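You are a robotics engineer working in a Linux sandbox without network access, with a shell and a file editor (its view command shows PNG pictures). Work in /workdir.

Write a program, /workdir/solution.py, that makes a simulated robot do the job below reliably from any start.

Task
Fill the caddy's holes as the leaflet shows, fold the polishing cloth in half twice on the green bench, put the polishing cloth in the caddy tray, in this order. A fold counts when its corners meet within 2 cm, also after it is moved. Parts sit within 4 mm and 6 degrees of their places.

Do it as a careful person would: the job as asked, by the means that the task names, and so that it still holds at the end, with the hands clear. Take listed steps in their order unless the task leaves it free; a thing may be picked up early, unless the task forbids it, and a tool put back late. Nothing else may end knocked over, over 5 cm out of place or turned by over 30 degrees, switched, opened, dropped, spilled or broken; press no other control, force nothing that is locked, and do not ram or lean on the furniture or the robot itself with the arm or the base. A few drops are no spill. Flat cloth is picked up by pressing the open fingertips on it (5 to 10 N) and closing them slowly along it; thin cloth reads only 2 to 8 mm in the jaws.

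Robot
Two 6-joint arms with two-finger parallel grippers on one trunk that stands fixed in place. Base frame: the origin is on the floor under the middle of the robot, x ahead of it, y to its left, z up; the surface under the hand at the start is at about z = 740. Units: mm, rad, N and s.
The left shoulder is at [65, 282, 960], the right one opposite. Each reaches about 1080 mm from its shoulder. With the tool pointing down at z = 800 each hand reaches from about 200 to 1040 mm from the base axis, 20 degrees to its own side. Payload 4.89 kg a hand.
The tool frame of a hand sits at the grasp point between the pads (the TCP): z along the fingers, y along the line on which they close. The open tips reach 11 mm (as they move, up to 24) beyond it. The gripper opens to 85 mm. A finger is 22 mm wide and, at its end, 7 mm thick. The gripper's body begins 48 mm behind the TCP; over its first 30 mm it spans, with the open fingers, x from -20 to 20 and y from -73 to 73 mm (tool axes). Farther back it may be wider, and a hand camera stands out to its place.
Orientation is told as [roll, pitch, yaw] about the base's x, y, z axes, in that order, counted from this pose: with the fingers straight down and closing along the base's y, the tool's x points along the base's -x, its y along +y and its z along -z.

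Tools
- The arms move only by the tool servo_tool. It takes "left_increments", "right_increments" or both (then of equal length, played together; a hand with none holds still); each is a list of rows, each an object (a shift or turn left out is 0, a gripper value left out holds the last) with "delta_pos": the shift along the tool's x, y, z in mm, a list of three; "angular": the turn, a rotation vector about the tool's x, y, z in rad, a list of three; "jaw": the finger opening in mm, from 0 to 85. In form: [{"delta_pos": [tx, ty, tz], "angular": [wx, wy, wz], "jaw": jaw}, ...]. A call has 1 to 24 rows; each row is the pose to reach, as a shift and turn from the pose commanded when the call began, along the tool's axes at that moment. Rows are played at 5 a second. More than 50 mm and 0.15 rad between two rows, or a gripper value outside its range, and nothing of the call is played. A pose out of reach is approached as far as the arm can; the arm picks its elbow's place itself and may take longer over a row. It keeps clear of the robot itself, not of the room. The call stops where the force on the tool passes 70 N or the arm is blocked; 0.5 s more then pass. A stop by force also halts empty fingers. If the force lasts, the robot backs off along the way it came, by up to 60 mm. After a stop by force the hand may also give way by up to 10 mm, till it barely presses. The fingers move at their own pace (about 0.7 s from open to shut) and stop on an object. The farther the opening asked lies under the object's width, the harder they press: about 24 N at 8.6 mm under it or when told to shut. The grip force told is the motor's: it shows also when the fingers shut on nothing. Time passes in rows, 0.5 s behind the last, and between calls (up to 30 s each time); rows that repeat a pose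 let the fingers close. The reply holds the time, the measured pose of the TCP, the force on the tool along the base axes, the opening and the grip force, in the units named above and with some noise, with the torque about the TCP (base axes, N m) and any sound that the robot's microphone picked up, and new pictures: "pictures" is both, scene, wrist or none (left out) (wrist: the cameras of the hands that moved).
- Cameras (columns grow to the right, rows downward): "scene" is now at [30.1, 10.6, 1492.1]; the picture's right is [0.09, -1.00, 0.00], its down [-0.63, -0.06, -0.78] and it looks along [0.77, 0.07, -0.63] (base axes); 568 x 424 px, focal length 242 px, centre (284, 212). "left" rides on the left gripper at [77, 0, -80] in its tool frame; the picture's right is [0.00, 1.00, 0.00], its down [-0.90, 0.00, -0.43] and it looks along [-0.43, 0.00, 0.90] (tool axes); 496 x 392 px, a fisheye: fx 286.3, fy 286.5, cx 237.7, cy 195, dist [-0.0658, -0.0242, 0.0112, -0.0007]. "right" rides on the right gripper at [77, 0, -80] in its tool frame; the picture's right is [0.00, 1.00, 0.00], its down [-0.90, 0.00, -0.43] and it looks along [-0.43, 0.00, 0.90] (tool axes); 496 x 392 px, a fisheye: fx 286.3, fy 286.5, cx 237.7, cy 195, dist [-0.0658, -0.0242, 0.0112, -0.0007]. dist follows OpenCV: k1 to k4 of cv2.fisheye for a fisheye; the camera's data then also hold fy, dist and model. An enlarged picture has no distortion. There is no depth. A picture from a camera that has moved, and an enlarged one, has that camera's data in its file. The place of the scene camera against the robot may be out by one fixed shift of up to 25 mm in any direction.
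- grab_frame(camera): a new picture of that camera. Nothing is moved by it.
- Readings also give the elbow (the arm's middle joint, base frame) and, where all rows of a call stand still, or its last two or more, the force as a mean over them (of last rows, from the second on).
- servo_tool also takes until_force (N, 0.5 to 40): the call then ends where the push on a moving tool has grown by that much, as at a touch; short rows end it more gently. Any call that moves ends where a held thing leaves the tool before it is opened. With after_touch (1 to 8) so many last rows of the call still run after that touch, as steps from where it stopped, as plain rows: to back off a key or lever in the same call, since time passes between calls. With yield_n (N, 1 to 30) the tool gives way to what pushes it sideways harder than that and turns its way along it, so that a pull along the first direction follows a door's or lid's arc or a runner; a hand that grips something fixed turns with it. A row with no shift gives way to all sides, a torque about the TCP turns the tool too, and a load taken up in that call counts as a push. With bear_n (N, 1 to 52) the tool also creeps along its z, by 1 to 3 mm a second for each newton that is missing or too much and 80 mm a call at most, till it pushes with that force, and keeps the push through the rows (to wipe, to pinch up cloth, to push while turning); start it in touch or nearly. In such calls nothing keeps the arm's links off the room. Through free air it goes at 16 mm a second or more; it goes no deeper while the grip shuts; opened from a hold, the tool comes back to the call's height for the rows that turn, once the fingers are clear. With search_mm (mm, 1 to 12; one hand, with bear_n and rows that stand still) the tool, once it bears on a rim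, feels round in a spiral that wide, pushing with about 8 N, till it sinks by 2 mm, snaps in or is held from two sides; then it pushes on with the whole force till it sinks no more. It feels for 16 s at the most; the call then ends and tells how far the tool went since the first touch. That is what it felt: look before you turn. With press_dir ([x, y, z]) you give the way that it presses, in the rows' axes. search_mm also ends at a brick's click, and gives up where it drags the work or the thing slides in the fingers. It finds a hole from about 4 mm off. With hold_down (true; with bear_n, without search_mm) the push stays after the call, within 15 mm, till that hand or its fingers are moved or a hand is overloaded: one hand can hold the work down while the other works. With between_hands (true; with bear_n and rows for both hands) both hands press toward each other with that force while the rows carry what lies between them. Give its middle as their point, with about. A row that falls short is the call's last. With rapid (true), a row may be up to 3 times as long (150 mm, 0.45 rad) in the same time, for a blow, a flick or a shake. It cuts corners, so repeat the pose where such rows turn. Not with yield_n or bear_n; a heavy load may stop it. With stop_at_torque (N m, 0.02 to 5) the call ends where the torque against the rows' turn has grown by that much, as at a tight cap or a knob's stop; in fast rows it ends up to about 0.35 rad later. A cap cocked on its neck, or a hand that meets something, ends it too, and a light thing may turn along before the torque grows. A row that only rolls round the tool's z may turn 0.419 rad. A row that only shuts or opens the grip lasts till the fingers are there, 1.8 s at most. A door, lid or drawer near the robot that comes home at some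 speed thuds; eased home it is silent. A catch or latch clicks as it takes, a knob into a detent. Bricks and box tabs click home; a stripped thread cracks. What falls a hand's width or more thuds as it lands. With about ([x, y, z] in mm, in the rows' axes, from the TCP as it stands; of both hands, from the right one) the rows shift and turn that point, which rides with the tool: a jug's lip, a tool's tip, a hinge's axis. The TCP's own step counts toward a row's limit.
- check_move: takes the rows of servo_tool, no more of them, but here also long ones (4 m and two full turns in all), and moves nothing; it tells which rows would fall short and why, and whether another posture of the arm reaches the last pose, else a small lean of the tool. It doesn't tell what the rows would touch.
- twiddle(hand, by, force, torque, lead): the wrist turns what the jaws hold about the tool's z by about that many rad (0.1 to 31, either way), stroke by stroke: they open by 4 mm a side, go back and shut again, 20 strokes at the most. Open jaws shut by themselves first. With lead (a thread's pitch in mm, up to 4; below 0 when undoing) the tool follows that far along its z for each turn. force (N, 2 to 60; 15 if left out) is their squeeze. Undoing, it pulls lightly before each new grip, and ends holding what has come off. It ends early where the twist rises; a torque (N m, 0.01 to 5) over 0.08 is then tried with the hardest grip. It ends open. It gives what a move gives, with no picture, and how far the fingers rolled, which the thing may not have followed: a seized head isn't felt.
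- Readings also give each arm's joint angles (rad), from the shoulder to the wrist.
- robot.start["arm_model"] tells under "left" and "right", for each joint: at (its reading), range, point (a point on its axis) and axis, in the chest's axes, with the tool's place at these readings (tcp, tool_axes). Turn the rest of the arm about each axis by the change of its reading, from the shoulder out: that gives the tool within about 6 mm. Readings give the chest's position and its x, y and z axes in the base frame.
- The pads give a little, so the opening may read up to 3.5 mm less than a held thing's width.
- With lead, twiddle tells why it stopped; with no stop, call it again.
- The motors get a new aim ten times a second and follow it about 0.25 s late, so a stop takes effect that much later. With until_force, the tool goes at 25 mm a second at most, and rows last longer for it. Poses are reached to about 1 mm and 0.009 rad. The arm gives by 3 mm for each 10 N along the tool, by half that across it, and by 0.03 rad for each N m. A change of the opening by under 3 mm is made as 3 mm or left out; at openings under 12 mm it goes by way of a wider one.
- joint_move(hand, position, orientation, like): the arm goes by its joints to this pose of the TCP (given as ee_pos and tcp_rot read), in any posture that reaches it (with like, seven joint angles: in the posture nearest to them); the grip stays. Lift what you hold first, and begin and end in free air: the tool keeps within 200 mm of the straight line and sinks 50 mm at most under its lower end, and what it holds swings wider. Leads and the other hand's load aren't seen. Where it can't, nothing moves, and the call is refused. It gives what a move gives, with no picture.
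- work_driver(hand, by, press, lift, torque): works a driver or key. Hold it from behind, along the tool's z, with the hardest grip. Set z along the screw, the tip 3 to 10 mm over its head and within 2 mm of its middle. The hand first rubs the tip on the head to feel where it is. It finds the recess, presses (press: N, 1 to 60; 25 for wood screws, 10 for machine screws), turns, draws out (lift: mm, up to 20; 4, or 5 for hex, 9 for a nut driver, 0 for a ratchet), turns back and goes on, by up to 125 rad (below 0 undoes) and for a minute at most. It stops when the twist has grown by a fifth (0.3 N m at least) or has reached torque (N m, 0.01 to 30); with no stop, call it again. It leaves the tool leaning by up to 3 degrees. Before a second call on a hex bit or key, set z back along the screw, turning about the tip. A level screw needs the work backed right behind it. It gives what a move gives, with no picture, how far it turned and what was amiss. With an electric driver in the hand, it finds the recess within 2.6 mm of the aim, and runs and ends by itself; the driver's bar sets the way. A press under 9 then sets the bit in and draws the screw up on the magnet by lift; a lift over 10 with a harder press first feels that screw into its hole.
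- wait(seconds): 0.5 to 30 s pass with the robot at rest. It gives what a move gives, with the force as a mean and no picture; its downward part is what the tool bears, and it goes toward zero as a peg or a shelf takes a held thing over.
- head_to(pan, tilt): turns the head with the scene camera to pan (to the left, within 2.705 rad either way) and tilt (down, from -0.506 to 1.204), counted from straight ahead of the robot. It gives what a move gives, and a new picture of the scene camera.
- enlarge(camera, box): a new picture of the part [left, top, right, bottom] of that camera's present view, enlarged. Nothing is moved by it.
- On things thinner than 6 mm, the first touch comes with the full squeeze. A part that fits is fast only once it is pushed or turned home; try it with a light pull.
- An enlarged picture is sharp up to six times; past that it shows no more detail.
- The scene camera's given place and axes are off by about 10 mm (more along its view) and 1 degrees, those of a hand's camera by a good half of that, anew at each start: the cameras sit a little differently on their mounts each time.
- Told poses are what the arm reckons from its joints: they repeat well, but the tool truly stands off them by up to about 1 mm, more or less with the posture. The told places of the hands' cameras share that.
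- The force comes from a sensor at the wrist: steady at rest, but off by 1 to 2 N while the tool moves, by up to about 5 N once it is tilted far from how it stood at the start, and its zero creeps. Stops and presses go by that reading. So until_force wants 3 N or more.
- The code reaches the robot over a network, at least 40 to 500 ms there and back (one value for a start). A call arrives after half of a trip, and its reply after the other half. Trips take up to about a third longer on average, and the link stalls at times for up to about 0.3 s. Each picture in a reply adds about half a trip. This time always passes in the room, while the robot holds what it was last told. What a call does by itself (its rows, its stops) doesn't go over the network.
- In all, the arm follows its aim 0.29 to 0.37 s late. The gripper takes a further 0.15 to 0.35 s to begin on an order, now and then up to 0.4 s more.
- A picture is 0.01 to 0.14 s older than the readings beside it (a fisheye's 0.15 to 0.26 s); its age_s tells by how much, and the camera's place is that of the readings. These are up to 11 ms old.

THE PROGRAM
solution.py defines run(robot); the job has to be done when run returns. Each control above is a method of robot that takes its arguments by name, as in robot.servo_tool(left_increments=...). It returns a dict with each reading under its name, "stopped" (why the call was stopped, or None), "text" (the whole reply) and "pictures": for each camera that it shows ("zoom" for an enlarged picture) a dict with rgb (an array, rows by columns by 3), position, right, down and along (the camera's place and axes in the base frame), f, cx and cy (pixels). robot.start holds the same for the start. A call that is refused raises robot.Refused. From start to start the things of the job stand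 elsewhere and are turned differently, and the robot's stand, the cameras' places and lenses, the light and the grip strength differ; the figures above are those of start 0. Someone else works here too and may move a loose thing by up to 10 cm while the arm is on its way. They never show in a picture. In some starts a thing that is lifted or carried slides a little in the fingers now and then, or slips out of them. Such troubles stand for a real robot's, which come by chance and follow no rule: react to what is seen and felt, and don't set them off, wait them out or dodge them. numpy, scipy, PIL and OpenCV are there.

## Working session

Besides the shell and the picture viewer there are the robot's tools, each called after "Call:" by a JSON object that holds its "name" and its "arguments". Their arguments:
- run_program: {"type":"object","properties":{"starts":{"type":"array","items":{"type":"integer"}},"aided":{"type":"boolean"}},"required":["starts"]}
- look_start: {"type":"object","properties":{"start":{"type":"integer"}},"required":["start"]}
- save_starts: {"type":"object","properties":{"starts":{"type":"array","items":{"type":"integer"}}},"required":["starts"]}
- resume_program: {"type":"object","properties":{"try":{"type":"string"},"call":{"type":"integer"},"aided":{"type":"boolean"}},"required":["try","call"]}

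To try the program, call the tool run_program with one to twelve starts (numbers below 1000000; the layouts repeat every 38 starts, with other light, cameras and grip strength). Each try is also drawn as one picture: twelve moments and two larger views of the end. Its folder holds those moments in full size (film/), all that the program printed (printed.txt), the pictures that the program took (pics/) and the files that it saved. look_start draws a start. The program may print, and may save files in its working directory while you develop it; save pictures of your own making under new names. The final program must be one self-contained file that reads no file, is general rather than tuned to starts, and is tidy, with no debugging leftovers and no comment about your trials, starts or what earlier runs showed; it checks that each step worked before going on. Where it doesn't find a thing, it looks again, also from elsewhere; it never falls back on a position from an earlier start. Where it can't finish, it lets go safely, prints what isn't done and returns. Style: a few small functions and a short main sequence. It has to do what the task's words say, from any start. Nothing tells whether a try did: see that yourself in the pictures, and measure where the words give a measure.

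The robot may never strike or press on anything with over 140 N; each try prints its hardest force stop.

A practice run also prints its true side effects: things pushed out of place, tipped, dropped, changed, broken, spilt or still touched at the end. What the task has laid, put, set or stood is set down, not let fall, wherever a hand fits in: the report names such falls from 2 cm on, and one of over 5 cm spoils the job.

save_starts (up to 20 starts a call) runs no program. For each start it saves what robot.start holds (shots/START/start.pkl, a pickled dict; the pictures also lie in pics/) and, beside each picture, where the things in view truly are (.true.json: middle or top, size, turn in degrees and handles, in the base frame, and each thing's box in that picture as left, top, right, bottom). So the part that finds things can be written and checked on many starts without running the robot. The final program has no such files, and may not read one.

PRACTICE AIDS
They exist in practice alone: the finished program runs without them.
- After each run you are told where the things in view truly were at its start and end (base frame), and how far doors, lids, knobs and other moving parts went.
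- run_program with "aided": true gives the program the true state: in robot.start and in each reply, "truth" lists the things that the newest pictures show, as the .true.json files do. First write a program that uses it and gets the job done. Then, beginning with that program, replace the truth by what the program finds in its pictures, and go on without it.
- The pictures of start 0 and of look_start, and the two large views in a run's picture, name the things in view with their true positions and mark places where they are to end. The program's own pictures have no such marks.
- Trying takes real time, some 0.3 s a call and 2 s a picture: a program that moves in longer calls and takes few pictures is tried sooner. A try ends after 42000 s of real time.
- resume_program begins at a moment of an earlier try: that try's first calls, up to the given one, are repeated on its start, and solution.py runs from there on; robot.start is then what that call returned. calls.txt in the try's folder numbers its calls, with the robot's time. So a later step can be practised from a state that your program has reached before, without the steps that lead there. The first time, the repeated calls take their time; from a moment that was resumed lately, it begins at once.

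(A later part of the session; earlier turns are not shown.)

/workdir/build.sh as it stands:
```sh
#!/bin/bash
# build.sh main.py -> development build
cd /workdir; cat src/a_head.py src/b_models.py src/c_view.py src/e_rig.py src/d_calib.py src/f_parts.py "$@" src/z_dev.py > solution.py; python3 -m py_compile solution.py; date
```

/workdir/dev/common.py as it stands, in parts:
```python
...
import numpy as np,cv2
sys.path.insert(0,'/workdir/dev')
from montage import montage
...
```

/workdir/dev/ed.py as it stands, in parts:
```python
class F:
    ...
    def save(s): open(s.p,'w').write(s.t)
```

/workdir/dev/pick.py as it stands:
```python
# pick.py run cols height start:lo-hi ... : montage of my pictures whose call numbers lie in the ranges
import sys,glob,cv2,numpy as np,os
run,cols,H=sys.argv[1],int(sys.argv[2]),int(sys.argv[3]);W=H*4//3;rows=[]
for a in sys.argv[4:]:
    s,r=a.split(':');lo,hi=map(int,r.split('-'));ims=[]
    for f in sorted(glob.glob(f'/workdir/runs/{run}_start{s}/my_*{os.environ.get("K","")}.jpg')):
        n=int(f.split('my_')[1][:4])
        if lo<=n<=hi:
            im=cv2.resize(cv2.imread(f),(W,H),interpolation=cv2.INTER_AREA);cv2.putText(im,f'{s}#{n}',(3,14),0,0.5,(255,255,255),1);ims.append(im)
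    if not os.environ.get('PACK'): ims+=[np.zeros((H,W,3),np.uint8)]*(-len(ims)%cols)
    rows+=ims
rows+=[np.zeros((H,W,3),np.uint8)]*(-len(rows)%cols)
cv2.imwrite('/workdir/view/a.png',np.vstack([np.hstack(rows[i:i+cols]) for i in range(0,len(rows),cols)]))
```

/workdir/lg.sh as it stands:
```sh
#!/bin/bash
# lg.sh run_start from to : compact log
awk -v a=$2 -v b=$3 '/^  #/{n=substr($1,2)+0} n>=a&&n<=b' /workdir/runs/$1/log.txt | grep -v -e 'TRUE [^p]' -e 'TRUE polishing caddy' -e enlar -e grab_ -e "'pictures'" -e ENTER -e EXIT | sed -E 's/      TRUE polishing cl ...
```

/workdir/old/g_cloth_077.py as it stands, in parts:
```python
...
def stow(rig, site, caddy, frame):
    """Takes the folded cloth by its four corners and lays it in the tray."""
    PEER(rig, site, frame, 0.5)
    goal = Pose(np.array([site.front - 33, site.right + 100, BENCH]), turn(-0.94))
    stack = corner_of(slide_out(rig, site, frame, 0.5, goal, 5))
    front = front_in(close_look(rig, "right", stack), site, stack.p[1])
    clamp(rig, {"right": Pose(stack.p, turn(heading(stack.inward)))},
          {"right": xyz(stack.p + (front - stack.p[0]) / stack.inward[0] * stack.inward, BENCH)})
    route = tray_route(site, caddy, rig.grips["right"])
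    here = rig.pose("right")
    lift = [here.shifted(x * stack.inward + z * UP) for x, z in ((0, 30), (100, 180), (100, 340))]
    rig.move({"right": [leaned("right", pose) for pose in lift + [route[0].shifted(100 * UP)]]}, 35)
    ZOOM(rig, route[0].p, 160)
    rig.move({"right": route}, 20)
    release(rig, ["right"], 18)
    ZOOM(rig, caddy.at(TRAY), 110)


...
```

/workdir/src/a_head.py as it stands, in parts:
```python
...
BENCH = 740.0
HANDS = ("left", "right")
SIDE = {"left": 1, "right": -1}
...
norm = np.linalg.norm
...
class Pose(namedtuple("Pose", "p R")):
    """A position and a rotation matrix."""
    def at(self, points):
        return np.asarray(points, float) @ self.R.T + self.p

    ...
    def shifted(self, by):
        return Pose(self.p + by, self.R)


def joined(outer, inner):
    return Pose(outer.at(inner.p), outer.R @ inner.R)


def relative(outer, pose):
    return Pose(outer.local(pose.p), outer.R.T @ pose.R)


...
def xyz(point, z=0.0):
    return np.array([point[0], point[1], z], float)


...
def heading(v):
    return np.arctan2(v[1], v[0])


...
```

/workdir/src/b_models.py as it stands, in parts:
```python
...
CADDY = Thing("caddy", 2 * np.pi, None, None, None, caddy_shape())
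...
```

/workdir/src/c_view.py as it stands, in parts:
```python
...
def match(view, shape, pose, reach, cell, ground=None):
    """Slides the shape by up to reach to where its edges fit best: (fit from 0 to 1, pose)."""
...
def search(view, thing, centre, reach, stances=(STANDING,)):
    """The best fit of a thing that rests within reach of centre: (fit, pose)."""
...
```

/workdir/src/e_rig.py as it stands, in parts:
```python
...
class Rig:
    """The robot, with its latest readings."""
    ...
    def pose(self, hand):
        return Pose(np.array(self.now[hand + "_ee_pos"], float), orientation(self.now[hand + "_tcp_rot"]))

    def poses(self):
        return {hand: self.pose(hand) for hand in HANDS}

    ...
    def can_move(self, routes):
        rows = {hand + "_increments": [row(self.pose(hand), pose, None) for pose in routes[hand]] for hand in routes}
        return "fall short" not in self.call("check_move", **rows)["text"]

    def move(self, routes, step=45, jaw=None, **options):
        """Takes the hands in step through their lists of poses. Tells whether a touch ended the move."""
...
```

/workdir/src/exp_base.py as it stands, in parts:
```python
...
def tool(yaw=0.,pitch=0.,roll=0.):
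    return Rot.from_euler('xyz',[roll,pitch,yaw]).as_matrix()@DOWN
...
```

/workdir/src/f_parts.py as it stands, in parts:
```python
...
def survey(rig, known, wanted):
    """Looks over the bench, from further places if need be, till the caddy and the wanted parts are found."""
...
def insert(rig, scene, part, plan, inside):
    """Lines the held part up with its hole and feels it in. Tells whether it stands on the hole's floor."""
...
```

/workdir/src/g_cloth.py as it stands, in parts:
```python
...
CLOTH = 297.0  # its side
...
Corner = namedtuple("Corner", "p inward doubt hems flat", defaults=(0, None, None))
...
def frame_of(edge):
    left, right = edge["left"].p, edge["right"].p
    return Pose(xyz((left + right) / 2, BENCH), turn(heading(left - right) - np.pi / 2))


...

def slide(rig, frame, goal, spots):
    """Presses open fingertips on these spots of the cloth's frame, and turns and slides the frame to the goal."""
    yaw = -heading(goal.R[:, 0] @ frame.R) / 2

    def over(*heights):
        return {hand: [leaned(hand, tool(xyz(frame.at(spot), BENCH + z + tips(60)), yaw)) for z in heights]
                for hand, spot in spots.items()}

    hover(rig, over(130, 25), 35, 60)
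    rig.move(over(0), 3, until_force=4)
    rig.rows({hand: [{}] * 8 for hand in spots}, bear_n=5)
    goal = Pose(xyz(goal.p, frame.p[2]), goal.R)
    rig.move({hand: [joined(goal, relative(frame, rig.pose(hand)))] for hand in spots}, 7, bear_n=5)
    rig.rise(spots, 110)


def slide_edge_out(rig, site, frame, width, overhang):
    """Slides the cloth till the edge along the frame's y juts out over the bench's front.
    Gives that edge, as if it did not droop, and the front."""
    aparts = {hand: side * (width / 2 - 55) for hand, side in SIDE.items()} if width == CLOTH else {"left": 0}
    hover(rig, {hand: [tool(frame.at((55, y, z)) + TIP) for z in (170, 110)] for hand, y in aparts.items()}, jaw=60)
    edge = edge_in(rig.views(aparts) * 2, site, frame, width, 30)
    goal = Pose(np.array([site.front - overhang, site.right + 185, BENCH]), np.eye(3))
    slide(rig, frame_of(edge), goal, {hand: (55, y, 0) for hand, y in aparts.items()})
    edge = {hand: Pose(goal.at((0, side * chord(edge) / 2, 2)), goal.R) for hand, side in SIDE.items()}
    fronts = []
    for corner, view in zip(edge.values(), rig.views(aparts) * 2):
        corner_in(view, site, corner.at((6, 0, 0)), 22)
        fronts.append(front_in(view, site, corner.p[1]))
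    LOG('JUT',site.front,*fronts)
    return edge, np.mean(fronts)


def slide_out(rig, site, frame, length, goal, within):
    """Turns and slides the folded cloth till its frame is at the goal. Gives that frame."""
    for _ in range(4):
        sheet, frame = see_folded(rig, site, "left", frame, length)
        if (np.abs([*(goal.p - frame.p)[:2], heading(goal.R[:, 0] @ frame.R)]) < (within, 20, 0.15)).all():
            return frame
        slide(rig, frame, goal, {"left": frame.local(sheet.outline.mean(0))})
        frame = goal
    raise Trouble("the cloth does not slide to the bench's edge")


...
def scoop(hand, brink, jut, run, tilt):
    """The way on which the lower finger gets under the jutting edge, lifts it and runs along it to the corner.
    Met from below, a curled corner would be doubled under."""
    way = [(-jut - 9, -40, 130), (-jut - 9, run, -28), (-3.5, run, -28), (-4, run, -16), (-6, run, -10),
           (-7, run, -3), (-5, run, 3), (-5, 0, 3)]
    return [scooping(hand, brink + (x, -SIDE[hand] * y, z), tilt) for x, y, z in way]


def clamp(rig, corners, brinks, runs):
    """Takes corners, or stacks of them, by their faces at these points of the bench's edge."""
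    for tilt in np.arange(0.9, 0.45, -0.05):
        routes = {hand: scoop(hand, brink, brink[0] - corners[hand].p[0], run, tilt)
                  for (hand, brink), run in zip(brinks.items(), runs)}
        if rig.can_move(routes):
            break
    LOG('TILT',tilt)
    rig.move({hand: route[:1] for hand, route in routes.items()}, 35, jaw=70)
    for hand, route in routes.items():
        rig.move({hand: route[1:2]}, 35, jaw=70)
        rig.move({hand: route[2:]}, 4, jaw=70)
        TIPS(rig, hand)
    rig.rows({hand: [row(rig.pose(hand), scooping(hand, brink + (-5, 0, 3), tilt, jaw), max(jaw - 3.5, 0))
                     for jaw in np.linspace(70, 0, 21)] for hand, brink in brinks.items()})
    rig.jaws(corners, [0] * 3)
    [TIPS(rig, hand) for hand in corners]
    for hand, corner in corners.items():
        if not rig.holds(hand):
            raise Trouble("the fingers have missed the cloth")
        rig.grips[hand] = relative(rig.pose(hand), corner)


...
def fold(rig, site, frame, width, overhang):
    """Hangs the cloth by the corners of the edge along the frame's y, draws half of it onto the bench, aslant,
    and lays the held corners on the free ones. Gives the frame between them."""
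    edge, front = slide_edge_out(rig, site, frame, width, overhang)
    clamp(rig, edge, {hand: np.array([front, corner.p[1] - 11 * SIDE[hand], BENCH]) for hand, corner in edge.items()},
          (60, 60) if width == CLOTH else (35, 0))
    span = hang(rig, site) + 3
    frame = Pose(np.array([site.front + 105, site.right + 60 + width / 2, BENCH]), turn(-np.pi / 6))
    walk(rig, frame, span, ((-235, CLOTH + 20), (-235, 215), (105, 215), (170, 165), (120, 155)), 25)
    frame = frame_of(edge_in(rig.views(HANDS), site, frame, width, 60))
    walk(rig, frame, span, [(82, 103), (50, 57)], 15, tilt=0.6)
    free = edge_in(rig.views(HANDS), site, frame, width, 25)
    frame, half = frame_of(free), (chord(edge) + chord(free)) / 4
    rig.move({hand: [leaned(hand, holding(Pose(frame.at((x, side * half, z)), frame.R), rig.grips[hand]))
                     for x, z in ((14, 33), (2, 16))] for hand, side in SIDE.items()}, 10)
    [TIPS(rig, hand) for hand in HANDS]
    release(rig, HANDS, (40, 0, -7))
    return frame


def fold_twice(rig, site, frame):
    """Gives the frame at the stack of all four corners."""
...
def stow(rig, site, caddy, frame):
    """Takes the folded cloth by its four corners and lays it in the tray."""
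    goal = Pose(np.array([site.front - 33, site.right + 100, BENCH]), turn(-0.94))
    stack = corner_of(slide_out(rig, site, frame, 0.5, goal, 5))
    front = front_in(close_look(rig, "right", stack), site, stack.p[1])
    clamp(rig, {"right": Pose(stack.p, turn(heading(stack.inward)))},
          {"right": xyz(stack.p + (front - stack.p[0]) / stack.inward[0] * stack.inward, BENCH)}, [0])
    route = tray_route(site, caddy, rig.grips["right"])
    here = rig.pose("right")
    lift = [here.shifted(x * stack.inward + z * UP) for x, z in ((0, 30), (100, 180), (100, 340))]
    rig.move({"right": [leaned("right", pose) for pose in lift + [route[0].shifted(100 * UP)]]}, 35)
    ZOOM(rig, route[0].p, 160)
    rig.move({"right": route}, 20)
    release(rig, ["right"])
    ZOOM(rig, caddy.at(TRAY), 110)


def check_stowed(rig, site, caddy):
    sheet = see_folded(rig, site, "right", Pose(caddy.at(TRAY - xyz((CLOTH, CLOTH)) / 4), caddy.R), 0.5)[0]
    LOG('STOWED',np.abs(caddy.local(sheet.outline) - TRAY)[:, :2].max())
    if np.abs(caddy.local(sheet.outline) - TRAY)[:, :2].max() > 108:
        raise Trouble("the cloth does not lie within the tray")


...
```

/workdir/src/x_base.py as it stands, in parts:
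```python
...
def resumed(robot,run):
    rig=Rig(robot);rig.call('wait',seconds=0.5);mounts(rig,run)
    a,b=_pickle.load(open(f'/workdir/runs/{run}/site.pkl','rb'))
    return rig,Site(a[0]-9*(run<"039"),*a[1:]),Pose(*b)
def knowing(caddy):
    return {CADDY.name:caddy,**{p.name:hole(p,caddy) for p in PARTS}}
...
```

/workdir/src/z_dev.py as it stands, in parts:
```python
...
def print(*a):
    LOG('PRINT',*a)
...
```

View /workdir/view/a.png

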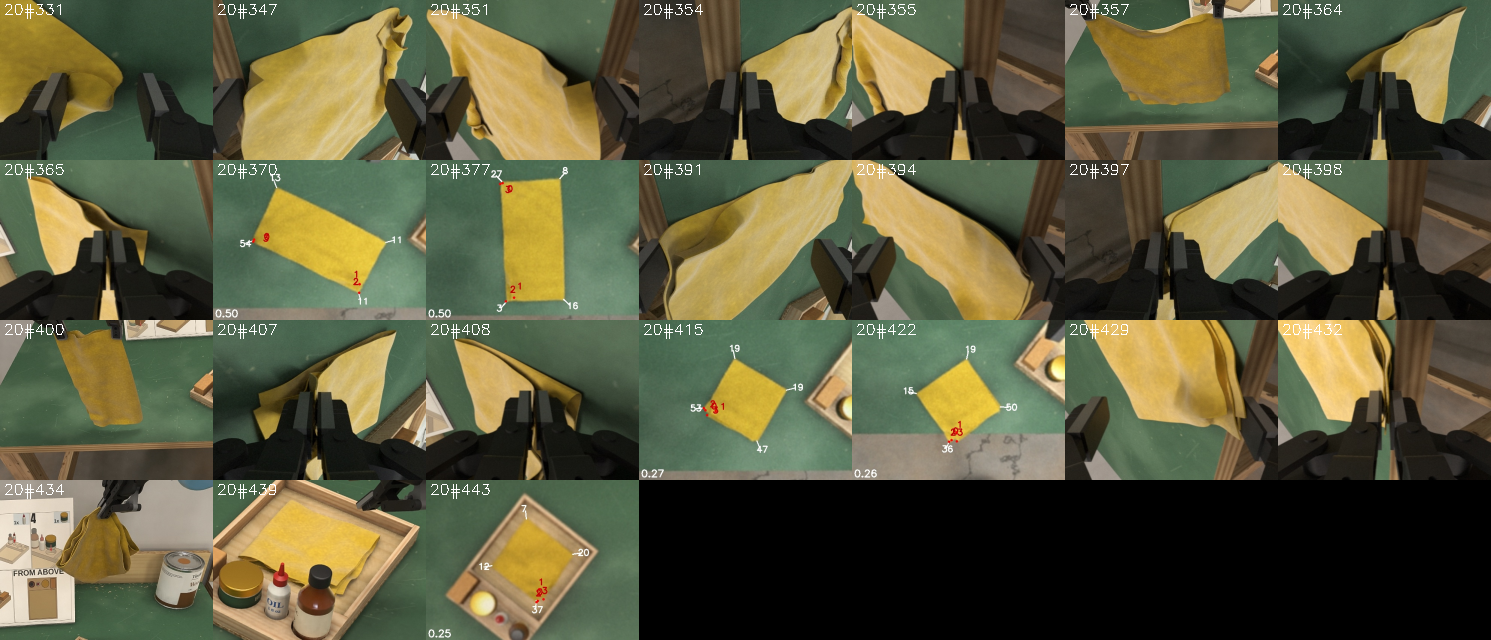

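```bash
cd /workdir && cat > dev/ears.py <<'E'
import sys,glob,re,ast,numpy as np
for f in sorted(glob.glob('/workdir/runs/*_start*/log.txt')):
    run=f.split('/')[3]
    if run[:3]<sys.argv[1]: continue
    T=None;cl=[];pre=None;n=0;sm=0
    for l in open(f):
        if m:=re.match(r'  #(\d+) ',l): n=int(m[1])
        if m:=re.match(r'      TRUE polishing cloth (\[\[.*\]\])',l): T=np.array(ast.literal_eval(m[1]),float)
        if l.startswith('CLOSE'):
            m=re.search(r'\((-?\d+),(-?\d+)\) d(\d+) off\[ *(\d+)',l)
            cl.append([int(x) for x in m.groups()] if m else [0,0,-1,-1])
        if l.startswith('NEAT'): ch=float(l.split()[1])
        if l.startswith('JUT') and ch>200 and T is not None:
            fr=float(l.split()[2]);o=[]
            for a,b in zip(cl[-4:-2],cl[-2:]):
                t=T[np.linalg.norm(T[:,:2]-b[:2],axis=1).argmin()]
                o.append(f'd{a[2]}/{a[3]}>d{b[2]}/{b[3]} x{t[0]-fr+13:.0f} z{t[2]-741:.0f}')
            pre=(n,o,max(int(re.search(r'x(-?\d+)',q)[1]) for q in o),max(c[2] for c in cl[-4:-2]))
        if l.startswith('FOLDED 297') and pre:
            P=np.array(ast.literal_eval(l.split(' ',2)[2]));g=[np.linalg.norm(np.diff(P[P[:,1]*s>0],axis=0)).round() for s in (1,-1)]
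            if pre[2]>7 or pre[3]>=40 or max(g)>16: print(run,*pre[:2],*g)
            else: print('.',end='')
            pre=None
E
python3 dev/ears.py 061; PACK=1 K='[s]' python3 dev/pick.py 091 10 125 71:130-680
```

```text
079_start1 261 ['d21/2>d11/4 x-2 z3', 'd0/1>d0/2 x-1 z0'] 171.0 59.0
....079_start26 284 ['d55/11>d62/10 x3 z16', 'd0/2>d2/3 x-2 z0'] 17.0 2.0
.....082_start1 209 ['d16/1>d20/3 x0 z8', 'd0/1>d12/5 x4 z-12'] 12.0 24.0
...082_start27 394 ['d0/4>d0/5 x-6 z7', 'd0/1>d0/3 x-2 z-5'] 13.0 19.0
082_start4 253 ['d3/3>d3/3 x-2 z15', 'd0/2>d22/3 x3 z-7'] 11.0 17.0
082_start4 363 ['d17/2>d15/2 x-3 z11', 'd0/2>d0/3 x0 z-1'] 27.0 8.0
...091_start20 341 ['d44/3>d35/2 x2 z11', 'd9/1>d8/13 x23 z0'] 15.0 22.0
...091_start51 237 ['d40/3>d80/15 x5 z-11', 'd0/0>d0/2 x-2 z0'] 13.0 1.0
..091_start71 488 ['d22/1>d19/2 x-2 z4', 'd44/1>d42/3 x3 z6'] 15.0 11.0
```

View /workdir/view/a.png

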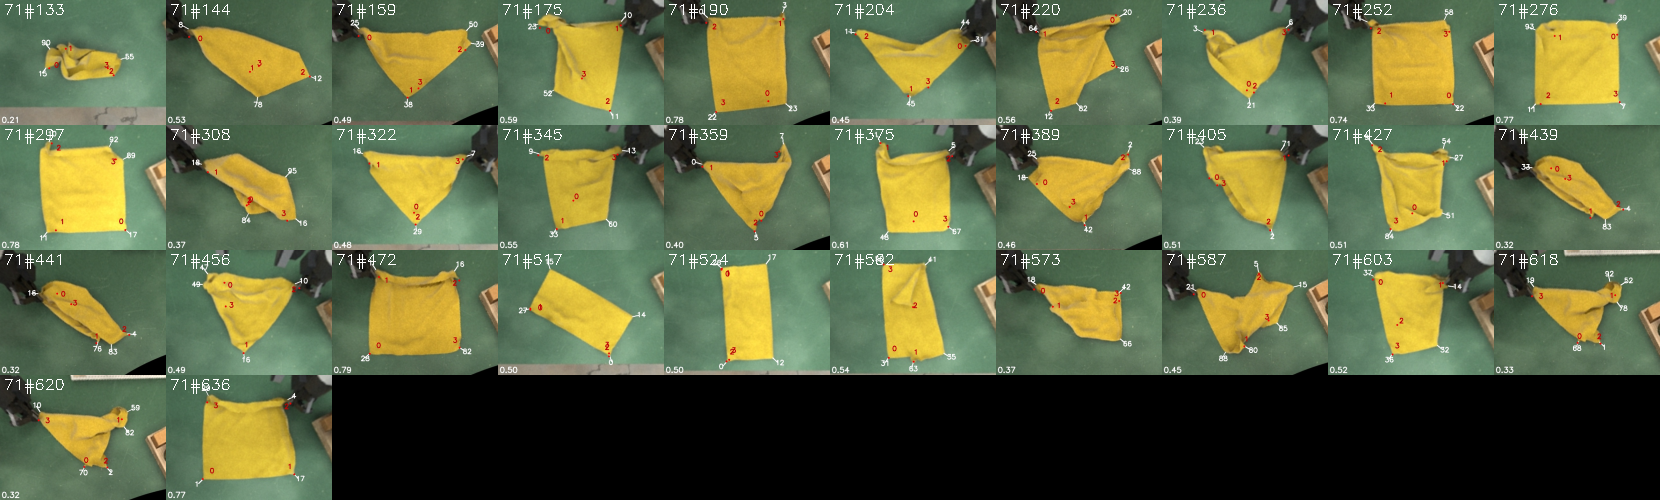

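```bash
cd /workdir && ./lg.sh 091_start20 322 340 | cut -c1-130; PACK=1 K='[sztc]' python3 dev/pick.py 091 9 150 20:320-341 71:525-552 71:637-670
```

```text
  #322 R9 [892 32 924] [-12 -10  92] w29 
NEAT 290 0 19
SMOOTH [757 380 742. ] [ 31 -94  -0. ]
  #323 L19 [768 347 794] [ 3  0 19] w0.0 R19 [540 -521 1117] a0 w0.0 
  #324 L8 [769 345 764] [ 3  0 19] F[0.2 0.4 0.2] w0.0 {'until_force': 4} stopped in row 8 (left hand): touch
   T 765,368,757 | 638,117,741 | 910,35,744 | 880,285,741
  #325 L13 [764 362 764] [ 3  0 18] F[0.0 -0.9 4.4] w36 {'bear_n': 4}
   T 761,383,743 | 638,117,741 | 910,35,744 | 880,285,741
  #327 L4 [764 362 852] [ 3  0 18] w36 
   T 764,377,756 | 638,117,741 | 910,35,744 | 880,285,741
SMOOTH [937 295.  742. ] [-92 -37  -0. ]
  #328 L14 [903 282 794] [  3   0 -68] w0.0 R14 [539 -520 1120] a0 w0.0 
  #329 L8 [903 282 766] [  3   0 -68] F[0.6 1.0 1.1] w0.0 {'until_force': 4} stopped in row 8 (left hand): touch
   T 764,377,756 | 638,117,741 | 911,36,744 | 888,290,741
  #330 L13 [921 288 765] [  3  -1 -68] F[-0.9 0.7 3.8] w36 {'bear_n': 4}
   T 767,380,755 | 638,119,741 | 911,37,744 | 892,291,741
  #332 L4 [921 288 853] [  3   0 -68] w36 
   T 767,380,755 | 638,119,741 | 909,33,743 | 891,291,742
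  #333 L18 [786 311 874] a0 w59 R18 [710 140 874] a0 w59 
CLOSE [759 383] (769,383) d44 off[  3. 153.]
CLOSE [637 112] (639,119) d9 off[  1. 283.]
FREE [  3.6 147   2. ] [  -1.  -142    2. ]
NEAT 289 0 9.45
  #335 L6 [789 310 784] a-12 w59 R6 [711 141 784] a-13 w59 
  #336 L9 [790 311 759] a-12 F[0.5 0.8 -0.3] w60 R9 [711 142 760] a-13 F[0.3 0.2 0.0] w59 {'until_force': 4} stopped in row 9 (lef
   T 767,382,753 | 638,119,741 | 909,33,743 | 891,291,742
  #337 L8 [790 311 759] a-12 F[-0.6 1.1 5.2] w60 R8 [711 142 760] a-13 F[-0.5 -0.6 5.0] w60 {'bear_n': 5}
  #338 L24 [627 302 759] a12 F[1.6 0.9 6.5] w60 R24 [624 115 760] a12 F[2.1 0.8 4.8] w60 {'bear_n': 5}
   T 578,357,753 | 592,74,741 | 853,86,744 | 732,321,743
  #339 L1 [621 301 759] a13 F[1.4 0.4 4.8] w60 R1 [620 114 760] a13 F[2.0 0.3 5.5] w60 {'bear_n': 5}
   T 568,356,751 | 589,73,741 | 849,89,744 | 725,321,743
  #340 L4 [620 302 866] a13 w59 R4 [619 114 866] a12 w59 
   T 567,355,752 | 588,73,741 | 849,89,744 | 724,321,743
```

View /workdir/view/a.png

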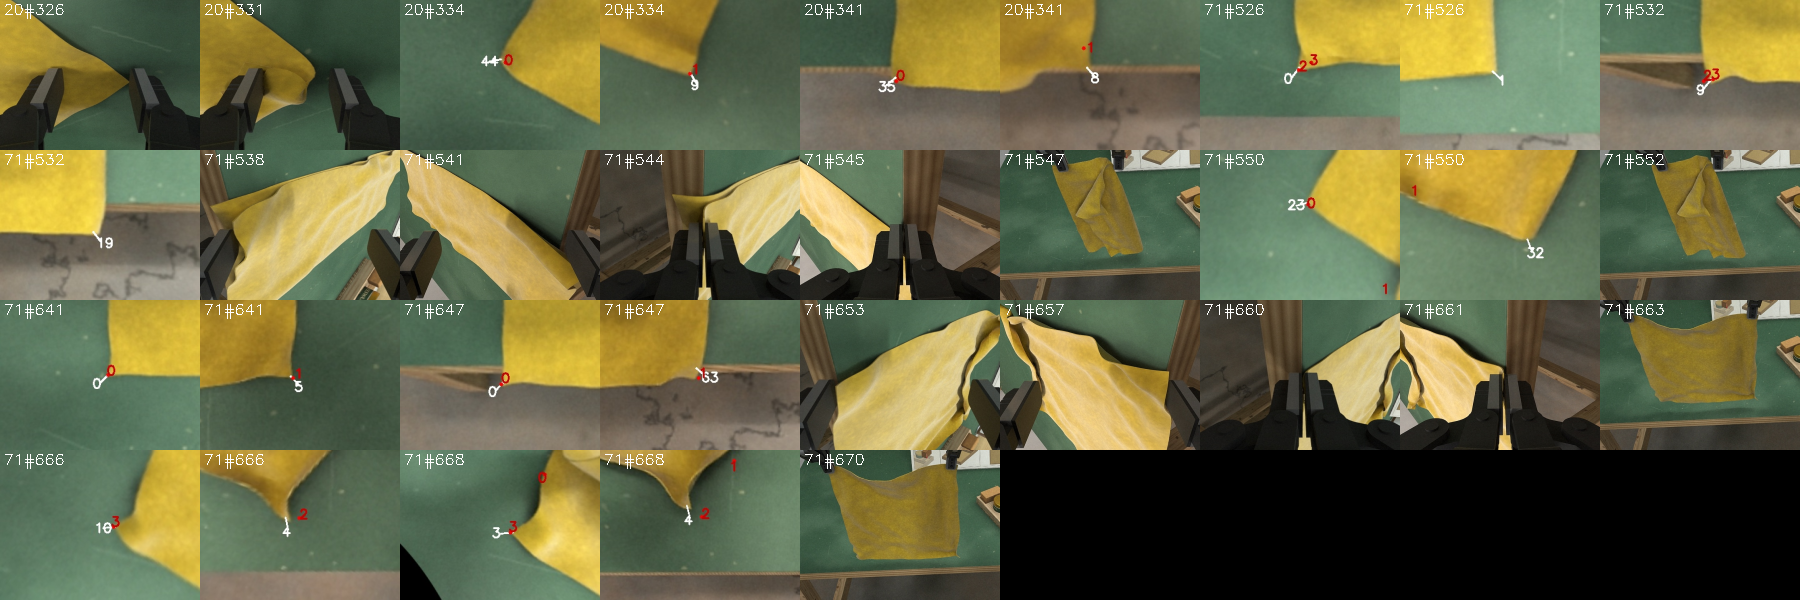

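```bash
cd /workdir && ./lg.sh 091_start71 525 546 | cut -c1-130; ./lg.sh 091_start71 664 668 | cut -c1-130
```

```text
  #525 L8 [666 134 874] a0 w60 R8 [539 -520 1120] a0 w60 
CLOSE [604 203] (609,203) d0 off[2. 8.]
CLOSE [615  55] (617,60) d1 off[136. 145.]
FREE [ 4.4 74.   2. ] [  2.4 -70.    2. ]
NEAT 144 0.0 1.15
  #527 L5 [668 135 783] a1 w60 R5 [539 -520 1120] a0 w60 
  #528 L9 [668 135 760] a2 F[0.3 0.9 1.9] w60 {'until_force': 4} stopped in row 9 (left hand): touch
  #529 L8 [668 135 760] a2 F[-0.3 1.5 5.4] w60 {'bear_n': 5}
   T 894,220,754 | 897,219,741 | 607,204,745 | 613,196,750
  #530 L9 [612 139 760] a-1 F[1.8 0.4 4.9] w60 {'bear_n': 5}
   T 847,211,752 | 850,210,741 | 560,209,729 | 561,203,740
  #531 L4 [612 139 868] a-1 w60 
   T 846,211,752 | 849,210,741 | 559,209,729 | 560,203,739
CLOSE [563.  211] (560,204) d9 off[1. 5.]
CLOSE [563.   67] (559,72) d19 off[131. 137.]
JUT 578 578 578
  #533 check t=None/4421  every row is in reach
TILT 0.9
  #534 L19 [557 242 908] [ 52  -4 -96] w69 R19 [556 36 907] [-52  -4  95] w70 
  #535 L6 [556 168 749] [ 52  -4 -95] w69 
  #536 L24 [581 193 781] [ 52  -4 -96] w69 
   T 848,209,753 | 851,208,741 | 564,227,743 | 567,218,753
  #537 L2 [582 201 781] [ 52  -4 -96] w69 
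   T 849,208,753 | 852,206,741 | 565,232,743 | 568,224,753
  #539 R5 [556 76 749] [-52  -5  95] w70 
   T 849,208,753 | 852,206,741 | 565,231,741 | 568,224,753
  #540 R18 [581 77 781] [-52  -4  95] w70 
   T 850,208,753 | 852,206,741 | 564,231,737 | 568,224,753
  #542 L21 [554 204 756] [ 52  -5 -96] w1.7 R21 [554 75 757] [-52  -4  95] w1.2 
   T 850,205,753 | 852,204,741 | 567,232,727 | 565,224,749
  #543 L3 [554 204 757] [ 52  -5 -96] w1.7 R3 [554 75 757] [-52  -4  95] w1.2 
   T 850,205,753 | 852,204,741 | 567,232,728 | 565,224,749
  #546 L15 [602 175 1090] [  0  -7 -90] w1.7 R15 [603 53 1090] [ 0 -7 90] w1.2 
   T 606,170,785 | 594,110,770 | 569,94,957 | 603,195,1079
  #664 L24 [713 298 979] [   0   -7 -120] w1.7 R24 [580 68 978] [ 0 -7 60] w1.7 
   T 717,305,968 | 574,57,961 | 551,78,676 | 569,358,729
  #665 L13 [854 219 919] [   0   -7 -120] w1.7 R13 [719 -12 918] [ 0 -7 60] w1.7 
   T 857,225,908 | 713,-24,901 | 613,35,754 | 756,283,741
   T 857,225,908 | 713,-25,901 | 613,35,754 | 756,283,741
CLOSE [757 291] (756,282) d10 off[  1. 116.]
CLOSE [608  34] (613,44) d4 off[  9. 121.]
FREE [  3.9 138   2. ] [  -0.7 -138    2. ]
NEAT 277 9.88 4.27
  #667 L10 [784 258 816] [  34   -6 -125] w1.7 R10 [647 30 816] [-34  -6  63] w1.7 
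   T 793,261,807 | 649,13,802 | 613,35,754 | 756,283,741
   T 793,261,807 | 649,13,802 | 613,34,754 | 756,283,741
CLOSE [760 290. ] (756,282) d3 off[ 1. 42.]
CLOSE [608  35] (620,43) d4 off[12. 42.]
FREE [  0.1 138   2. ] [   6.2 -135    2. ]
NEAT 274 2.88 3.67
PRINT Trying again: the cloth's edge does not lie flat
```

```bash
cd /workdir && cat > dev/scoops.py <<'E'
import sys,glob,re,ast,numpy as np
for f in sorted(glob.glob('/workdir/runs/*_start*/log.txt')):
    run=f.split('/')[3]
    if run[:3]<sys.argv[1] or run[:3]=='088': continue
    T=None;T0=None;n=0;H={}
    for l in open(f):
        if m:=re.match(r'  #(\d+) ',l):
            n=int(m[1])
            for h,p,w in re.findall(r' ([LR])\d+ \[([^\]]*)\] \[[^\]]*\] F\[[^\]]*\] w(\S+)',l): H[h]=np.array(p.split(),float),w
        if m:=re.match(r'      TRUE polishing cloth (\[\[.*\]\])',l): T=np.array(ast.literal_eval(m[1]),float)
        if l.startswith('ENTER clamp'): T0=T;H={}
        if l.startswith('EXIT clamp') and T0 is not None and len(H)==2:
            o=[]
            for h,s in (('L',1),('R',-1)):
                p=H[h][0]
                for k in np.where(np.linalg.norm((T-p)[:,:2],axis=1)<60)[0]:
                    o.append(f'{h} z0={T0[k,2]-741:.0f} dy{s*(T[k,1]-T0[k,1]):.0f} at({T[k,0]-p[0]:.0f},{s*(T[k,1]-p[1]):.0f},{T[k,2]-741:.0f})')
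            print(run[:3]+run[9:],n,'open ' if abs(H['L'][0][1]-H['R'][0][1])>200 else 'strip',' | '.join(o));T0=None
E
python3 dev/scoops.py 082 | sort -k3,3 -s
```

```text
0821 218 open  L z0=8 dy2 at(12,8,8) | R z0=-12 dy-2 at(25,5,-1)
08222 172 open  L z0=-13 dy2 at(15,8,8) | R z0=3 dy-3 at(7,5,12)
08224 227 open  L z0=-1 dy-2 at(8,6,11) | R z0=-15 dy-3 at(10,6,5)
08225 195 open  L z0=-4 dy-2 at(9,7,10) | R z0=-11 dy-4 at(6,4,12)
08227 359 open  L z0=-8 dy1 at(6,5,13) | R z0=-2 dy-3 at(6,6,13)
08227 403 open  L z0=7 dy-4 at(8,-1,11) | R z0=-5 dy-12 at(10,-5,10)
0824 226 open  L z0=-5 dy-2 at(8,6,11) | R z0=1 dy-3 at(7,6,12)
0824 262 open  L z0=15 dy-3 at(6,3,13) | R z0=-7 dy-1 at(25,6,-1)
0824 372 open  L z0=11 dy0 at(5,6,14) | R z0=-1 dy-2 at(8,8,11)
0828 278 open  L z0=-5 dy-1 at(8,5,11) | R z0=-3 dy-2 at(7,6,12)
0891 23 open  L z0=7 dy1 at(9,9,10) | R z0=-15 dy-5 at(1,8,17)
09010 116 open  L z0=3 dy-1 at(10,7,10) | R z0=-7 dy-1 at(9,6,10)
09120 355 open  L z0=11 dy1 at(11,11,8) | R z0=0 dy4 at(24,2,-1)
09121 199 open  L z0=-4 dy-1 at(10,6,9) | R z0=-2 dy-1 at(9,9,9)
09131 202 open  L z0=-3 dy-2 at(8,6,10) | R z0=-2 dy-2 at(10,7,9)
09144 230 open  L z0=4 dy-1 at(10,6,9) | R z0=-13 dy-1 at(8,7,11)
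09151 251 open  L z0=-11 dy1 at(11,9,21) | R z0=0 dy-1 at(13,6,18)
09154 228 open  L z0=0 dy0 at(12,8,8) | R z0=-7 dy3 at(8,11,9)
09166 173 open  L z0=-3 dy-2 at(9,5,10) | R z0=-7 dy-0 at(10,6,8)
09171 502 open  L z0=4 dy1 at(12,7,8) | R z0=6 dy-1 at(10,6,8)
09171 661 open  L z0=-3 dy0 at(10,7,9) | R z0=-9 dy6 at(14,13,7)
0821 257 strip L z0=0 dy-7 at(13,-22,10) | L z0=-3 dy-1 at(4,8,17)
08222 211 strip L z0=-15 dy-2 at(3,5,17) | L z0=-5 dy-5 at(1,3,18)
08224 266 strip L z0=0 dy2 at(-1,4,21) | L z0=-8 dy0 at(5,8,16)
08225 234 strip L z0=-4 dy-2 at(2,7,17) | L z0=-2 dy-2 at(4,7,16)
08227 442 strip L z0=-12 dy-1 at(3,7,17) | L z0=9 dy-1 at(4,2,17)
0824 411 strip L z0=-10 dy-2 at(5,6,14) | L z0=-3 dy-2 at(2,4,17)
0828 317 strip L z0=-6 dy-3 at(2,3,17) | L z0=-13 dy-2 at(3,1,16)
0891 67 strip L z0=-5 dy2 at(5,10,13) | L z0=-6 dy5 at(7,10,11)
09010 161 strip L z0=-3 dy-2 at(3,8,18) | L z0=-4 dy-2 at(6,6,15)
09120 398 strip L z0=-1 dy-4 at(17,-14,6) | L z0=-4 dy5 at(12,16,12)
09121 242 strip L z0=-5 dy-3 at(1,4,17) | L z0=-3 dy-5 at(1,-3,18)
09131 245 strip L z0=-1 dy5 at(6,11,15) | L z0=3 dy0 at(1,-0,19)
09144 273 strip L z0=3 dy-3 at(2,3,19) | L z0=2 dy1 at(6,4,14)
09151 294 strip L z0=-7 dy0 at(6,11,14) | L z0=-11 dy-1 at(7,10,12)
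09154 271 strip L z0=-9 dy4 at(4,14,15) | L z0=-12 dy7 at(7,15,12)
09166 216 strip L z0=-5 dy4 at(7,11,13) | L z0=1 dy0 at(5,5,15)
09171 545 strip L z0=-12 dy23 at(13,28,-13) | L z0=-2 dy21 at(11,20,8)
```

```bash
cd /workdir && sed -e "s/o.append(f'd{a\[2\]}.*/o.append(f'seen{b[0]-fr:.0f} d{b[2]} x{t[0]-fr:.0f} z{t[2]-741:.0f}')/" -e "s/if pre\[2\]>7.*: print/if 1: print/" dev/ears.py > /tmp/e.py; python3 /tmp/e.py 061 | tr -d "[]'" | awk '{a=substr($3,5)+0;b=substr($7,5)+0; if(a>-9||b>-9) print; else n++} END{print n" others"}'
```

```text
079_start22 205 seen-6 d31 x-8 z-7, seen-12 d3 x-14 z0 9.0 9.0
079_start26 284 seen-1 d62 x-10 z16, seen-13 d2 x-15 z0 17.0 2.0
079_start3 280 seen-13 d0 x-13 z-6, seen-8 d73 x-10 z-11 5.0 3.0
079_start31 605 seen-15 d9 x-19 z7, seen-5 d48 x-7 z-11 5.0 4.0
079_start4 256 seen-5 d71 x-12 z-10, seen-8 d45 x-10 z-11 2.0 4.0
082_start1 209 seen-10 d20 x-13 z8, seen-5 d12 x-9 z-12 12.0 24.0
082_start24 218 seen-12 d0 x-14 z-1, seen-7 d2 x-9 z-15 9.0 7.0
082_start25 185 seen-13 d26 x-13 z-4, seen-8 d63 x-11 z-11 11.0 2.0
082_start4 253 seen-12 d3 x-15 z15, seen-8 d22 x-10 z-7 11.0 17.0
091_start20 341 seen-9 d35 x-11 z11, seen-2 d8 x10 z0 15.0 22.0
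091_start44 216 seen-14 d22 x-15 z4, seen-7 d32 x-9 z-13 12.0 4.0
091_start71 488 seen-13 d19 x-15 z4, seen-7 d42 x-10 z6 15.0 11.0
17 others
```

```bash
cd /workdir && python3 - <<'E'
import sys;sys.path.insert(0,'/workdir/dev');from ed import F
F('g_cloth.py').rep('''def slide(rig, frame, goal, spots):
    """Presses open fingertips on these spots of the cloth's frame, and turns and slides the frame to the goal."""
    yaw = -heading(goal.R[:, 0] @ frame.R) / 2
''','''def slide(rig, frame, way, spots):
    """Presses open fingertips on these spots of the cloth's frame, and takes the frame through the way's poses."""
    yaw = -heading(way[-1].R[:, 0] @ frame.R) / 2
''').rep('''    goal = Pose(xyz(goal.p, frame.p[2]), goal.R)
    rig.move({hand: [joined(goal, relative(frame, rig.pose(hand)))] for hand in spots}, 7, bear_n=5)
''','''    way = [Pose(xyz(stop.p, frame.p[2]), stop.R) for stop in way]
    rig.move({hand: [joined(stop, relative(frame, rig.pose(hand))) for stop in way] for hand in spots}, 7, bear_n=5)
''').rep('''    """Slides the cloth till the edge along the frame's y juts out over the bench's front.
    Gives that edge, as if it did not droop, and the front."""''','''    """Slides the cloth till the edge along the frame's y juts out over the bench's front; farther at first, so that
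    a corner that is stubbed on the way falls free. Gives that edge, as if it did not droop, and the front."""''').rep("slide(rig, frame_of(edge), goal, {hand: (55, y, 0)","slide(rig, frame_of(edge), [goal.shifted((overhang - 42, 0, 0)), goal], {hand: (66, y, 0)").rep("slide(rig, frame, goal, {\"left\"","slide(rig, frame, [goal], {\"left\"").rep("def clamp(rig, corners, brinks, runs):","def clamp(rig, corners, brinks, run=0):").rep('''
                  for (hand, brink), run in zip(brinks.items(), runs)}''',''' for hand, brink in brinks.items()}''').rep("(60, 60) if width == CLOTH else (35, 0))","60 if width == CLOTH else 0)").rep("BENCH)}, [0])","BENCH)})").save()
E
cat > src/x4.py <<'E'
def run(robot):
    rig,site,caddy=resumed(robot,'091_start20')
    known=knowing(caddy)
    frame=frame_of({'left':Corner(np.array([759.,383,742]),0),'right':Corner(np.array([637.,112,742]),0)})
    try:
        frame=fold_twice(rig,site,frame)
        stow(rig, site, survey(rig, known, ()).places[CADDY.name], frame)
        check_stowed(rig, site, survey(rig, known, ()).places[CADDY.name])
    except Trouble as t: print(t)
E
./build.sh src/g_cloth.py src/x_base.py src/x4.py
```

```text
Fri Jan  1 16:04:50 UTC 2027
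```

Call:
{"name": "resume_program", "arguments": {"try": "091_start20", "call": 332, "aided": true}}

```text
start 20: the program ran to its end; ended at 1180 s after 113 calls; force stops 0; side effects: none; picture: runs/092_start20/film.png
truly, at the start (base frame, mm): polishing caddy middle [799.0, -206.0, 754.0], turned 52.0 degrees; shellac bottle middle [908.0, 217.0, 798.0], turned -162.0 degrees; oil dropper middle [1005.0, 275.0, 791.0], turned 15.0 degrees; beeswax jar middle [920.0, 126.0, 767.0], turned -31.0 degrees; cork block middle [813.0, 424.0, 762.0], turned 0.0 degrees; polishing cloth middle [670.0, 174.0, 755.0], its own corners [[632.0, 269.0, 741.0], [715.0, 208.0, 742.0], [642.0, 58.0, 741.0], [657.0, 91.0, 755.0]], 22% lying open; green bench top [928.0, -20.0, 740.0], turned -90.0 degrees; caddy tray top [830.0, -230.0, 746.0], turned 52.0 degrees
truly, at the end (base frame, mm): polishing caddy middle [798.0, -205.0, 754.0], turned 52.0 degrees; shellac bottle middle [664.0, -202.0, 804.0], turned 153.0 degrees; oil dropper middle [694.0, -163.0, 797.0], turned -116.0 degrees; beeswax jar middle [727.0, -120.0, 773.0], turned -4.0 degrees; cork block middle [763.0, -72.0, 768.0], turned 52.0 degrees; polishing cloth middle [833.0, -233.0, 750.0], its own corners [[737.0, -243.0, 747.0], [759.0, -246.0, 751.0], [736.0, -245.0, 751.0], [744.0, -255.0, 750.0]], 27% lying open; green bench top [928.0, -20.0, 740.0], turned -90.0 degrees; caddy tray top [829.0, -229.0, 746.0], turned 52.0 degrees
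real 815
```

```bash
cd /workdir; ./lg.sh 092_start20 2 26 | cut -c1-130; grep FOLDED runs/092_start20/log.txt; PACK=1 K='[tc]' python3 dev/pick.py 092 6 200 20:1-36
```

```text
  #2 L18 [786 310 874] a0 w59 R18 [709 140 874] a0 w59 
CLOSE [759.  382] (767,382) d53 off[  2. 153.]
CLOSE [637.  112] (639,119) d8 off[  1. 284.]
FREE [  3.8 148   2. ] [  -1.2 -141    2. ]
NEAT 290 0 8.3
  #4 L6 [800 306 784] a-12 w59 R6 [720 137 784] a-13 w59 
  #5 L9 [800 307 759] a-13 F[0.6 0.5 -0.2] w60 R9 [720 137 760] a-12 F[-0.3 0.6 1.9] w59 {'until_force': 4}
   T 768,382,753 | 638,119,741 | 909,33,743 | 891,291,742
  #6 L8 [800 307 759] a-13 F[-0.6 0.8 5.2] w60 R8 [720 137 760] a-12 F[-0.3 0.3 6.1] w60 {'bear_n': 5}
  #7 L24 [636 302 759] a8 F[1.8 1.0 5.4] w60 R24 [624 118 760] a8 F[1.2 0.6 3.4] w60 {'bear_n': 5}
   T 580,360,754 | 576,73,723 | 839,77,744 | 731,317,743
  #8 L10 [630 301 759] a12 F[-0.7 0.6 3.6] w60 R10 [631 114 760] a13 F[-1.8 0.3 4.4] w60 {'bear_n': 5}
   T 566,355,751 | 576,65,727 | 844,95,743 | 716,323,742
  #9 L4 [630 301 867] a12 w59 R4 [631 113 867] a13 w59 
   T 560,355,750 | 576,64,727 | 844,95,743 | 716,323,742
CLOSE [571.  352] (561,354) d16 off[  1. 158.]
CLOSE [571.   62] (570,66) d0 off[  6. 276.]
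JUT 578 578 579
  #11 check t=None/59  every row is in reach
TILT 0.9
  #12 L21 [564 383 908] [ 52  -4 -95] w70 R21 [564 31 907] [-52  -4  95] w70 
  #13 L6 [563 284 748] [ 52  -4 -96] w70 
  #14 L24 [582 317 781] [ 52  -4 -95] w70 
   T 567,355,757 | 576,66,726 | 844,95,743 | 716,323,742
  #15 L7 [581 344 781] [ 52  -4 -95] w70 
   T 571,353,762 | 576,65,726 | 844,95,743 | 716,323,742
  #17 R6 [564 131 750] [-52  -4  95] w70 
   T 572,353,762 | 576,65,726 | 844,95,743 | 716,323,742
  #18 R24 [582 97 780] [-52  -4  96] w70 
   T 572,353,762 | 576,69,743 | 844,95,743 | 716,323,742
  #19 R7 [582 71 781] [-52  -4  96] w70 
   T 572,353,762 | 575,66,749 | 844,95,743 | 716,323,742
   T 572,352,762 | 575,66,749 | 844,95,743 | 716,323,742
  #21 L21 [554 344 759] [ 52  -4 -95] w1.7 R21 [554 70 758] [-52  -4  96] w1.7 
   T 560,354,756 | 577,69,740 | 841,92,744 | 715,322,743
  #22 L3 [555 344 759] [ 52  -4 -95] w1.7 R3 [554 71 757] [-52  -4  96] w1.7 
   T 560,354,756 | 577,69,740 | 841,91,744 | 715,322,743
  #25 L15 [604 316 1088] [  0  -7 -90] w1.7 R15 [603 49 1090] [ 0 -7 90] w1.7 
   T 605,327,1081 | 604,47,1064 | 626,36,799 | 632,313,793
   T 605,326,1081 | 604,47,1064 | 621,37,798 | 614,315,791
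FOLDED 297.0 [[0, 147, 17], [9, -136, 3], [-1, -141, 1], [-1, 146, 3]]
FOLDED 148.5 [[-3, 71, 1], [6, 54, 6], [-7, 73, 2], [-10, 58, 1]]
```

View /workdir/view/a.png

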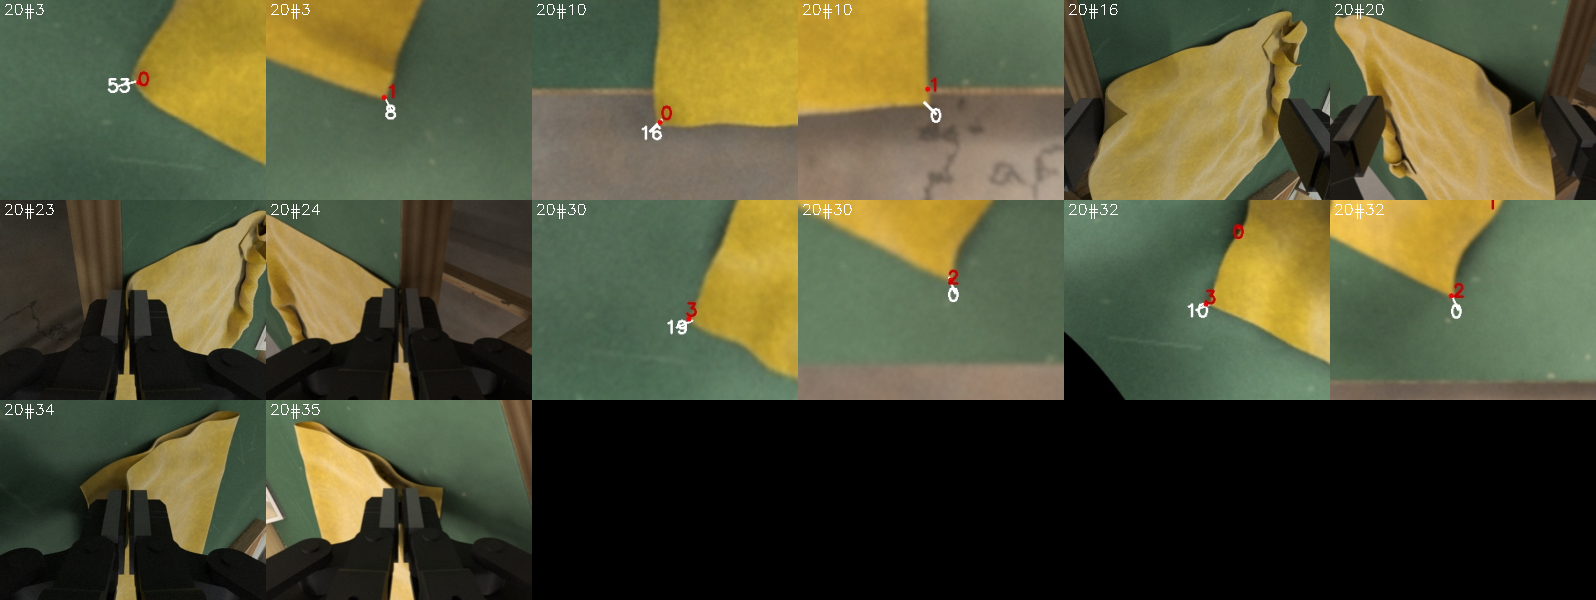

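```bash
cd /workdir && cat > src/x5.py <<'E'
def run(robot):
    rig=Rig(robot)
    for front in (528,578,628):
        for right in (-90,-20,45,136):
            o=[]
            for width,run in ((297,60),(148,0)):
                br={h:np.array([front,right+185+s*(width/2-11),BENCH]) for h,s in SIDE.items()}
                rig.move({h:[tool((front+50,right+185+s*140,880))] for h,s in SIDE.items()})
                for hs in (['left'],['right'],HANDS):
                    for tilt in np.arange(1.55,0.6,-0.1):
                        if rig.can_move({h:scoop(h,br[h],13,run,tilt) for h in hs}): break
                    o.append(int(np.degrees(tilt)))
            _b.print(front,right,o)
E
./build.sh src/g_cloth.py src/x_base.py src/x5.py
```

```text
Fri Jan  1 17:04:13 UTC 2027
```

Call:
{"name": "run_program", "arguments": {"starts": [54], "aided": true}}

```text
start 54: the program ran to its end; ended at 194 s after 296 calls; force stops 0; side effects: none; picture: runs/093_start54/film.png
truly, at the start (base frame, mm): polishing caddy middle [789.0, -385.0, 754.0], turned -110.0 degrees; shellac bottle middle [847.0, -80.0, 798.0], turned -2.0 degrees; oil dropper middle [783.0, -180.0, 791.0], turned 67.0 degrees; beeswax jar middle [990.0, 134.0, 767.0], turned 23.0 degrees; cork block middle [843.0, 169.0, 762.0], turned 100.0 degrees; polishing cloth middle [741.0, 147.0, 758.0], its own corners [[694.0, 250.0, 741.0], [788.0, 184.0, 743.0], [724.0, 36.0, 751.0], [709.0, 41.0, 741.0]], 28% lying open; caddy tray top [752.0, -372.0, 746.0], turned -110.0 degrees
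truly, at the end (base frame, mm): polishing caddy middle [789.0, -385.0, 754.0], turned -110.0 degrees; shellac bottle middle [847.0, -80.0, 798.0], turned -2.0 degrees; oil dropper middle [783.0, -180.0, 791.0], turned 67.0 degrees; beeswax jar middle [990.0, 134.0, 767.0], turned 23.0 degrees; cork block middle [843.0, 169.0, 762.0], turned 100.0 degrees; polishing cloth middle [741.0, 147.0, 758.0], its own corners [[694.0, 250.0, 741.0], [788.0, 184.0, 743.0], [724.0, 36.0, 751.0], [709.0, 41.0, 741.0]], 28% lying open; caddy tray top [752.0, -372.0, 746.0], turned -110.0 degrees
528 -90 [65, 88, 65, 65, 88, 65]
528 -20 [60, 88, 60, 60, 88, 60]
528 45 [48, 88, 48, 54, 88, 54]
528 136 [42, 88, 42, 42, 88, 42]
578 -90 [71, 88, 71, 71, 88, 71]
578 -20 [65, 88, 65, 65, 88, 65]
578 45 [65, 88, 65, 65, 88, 65]
578 136 [60, 88, 60, 65, 88, 65]
628 -90 [77, 88, 77, 77, 88, 77]
628 -20 [71, 88, 71, 71, 88, 71]
628 45 [71, 88, 71, 71, 88, 71]
628 136 [71, 88, 71, 71, 88, 71]
real 141
```

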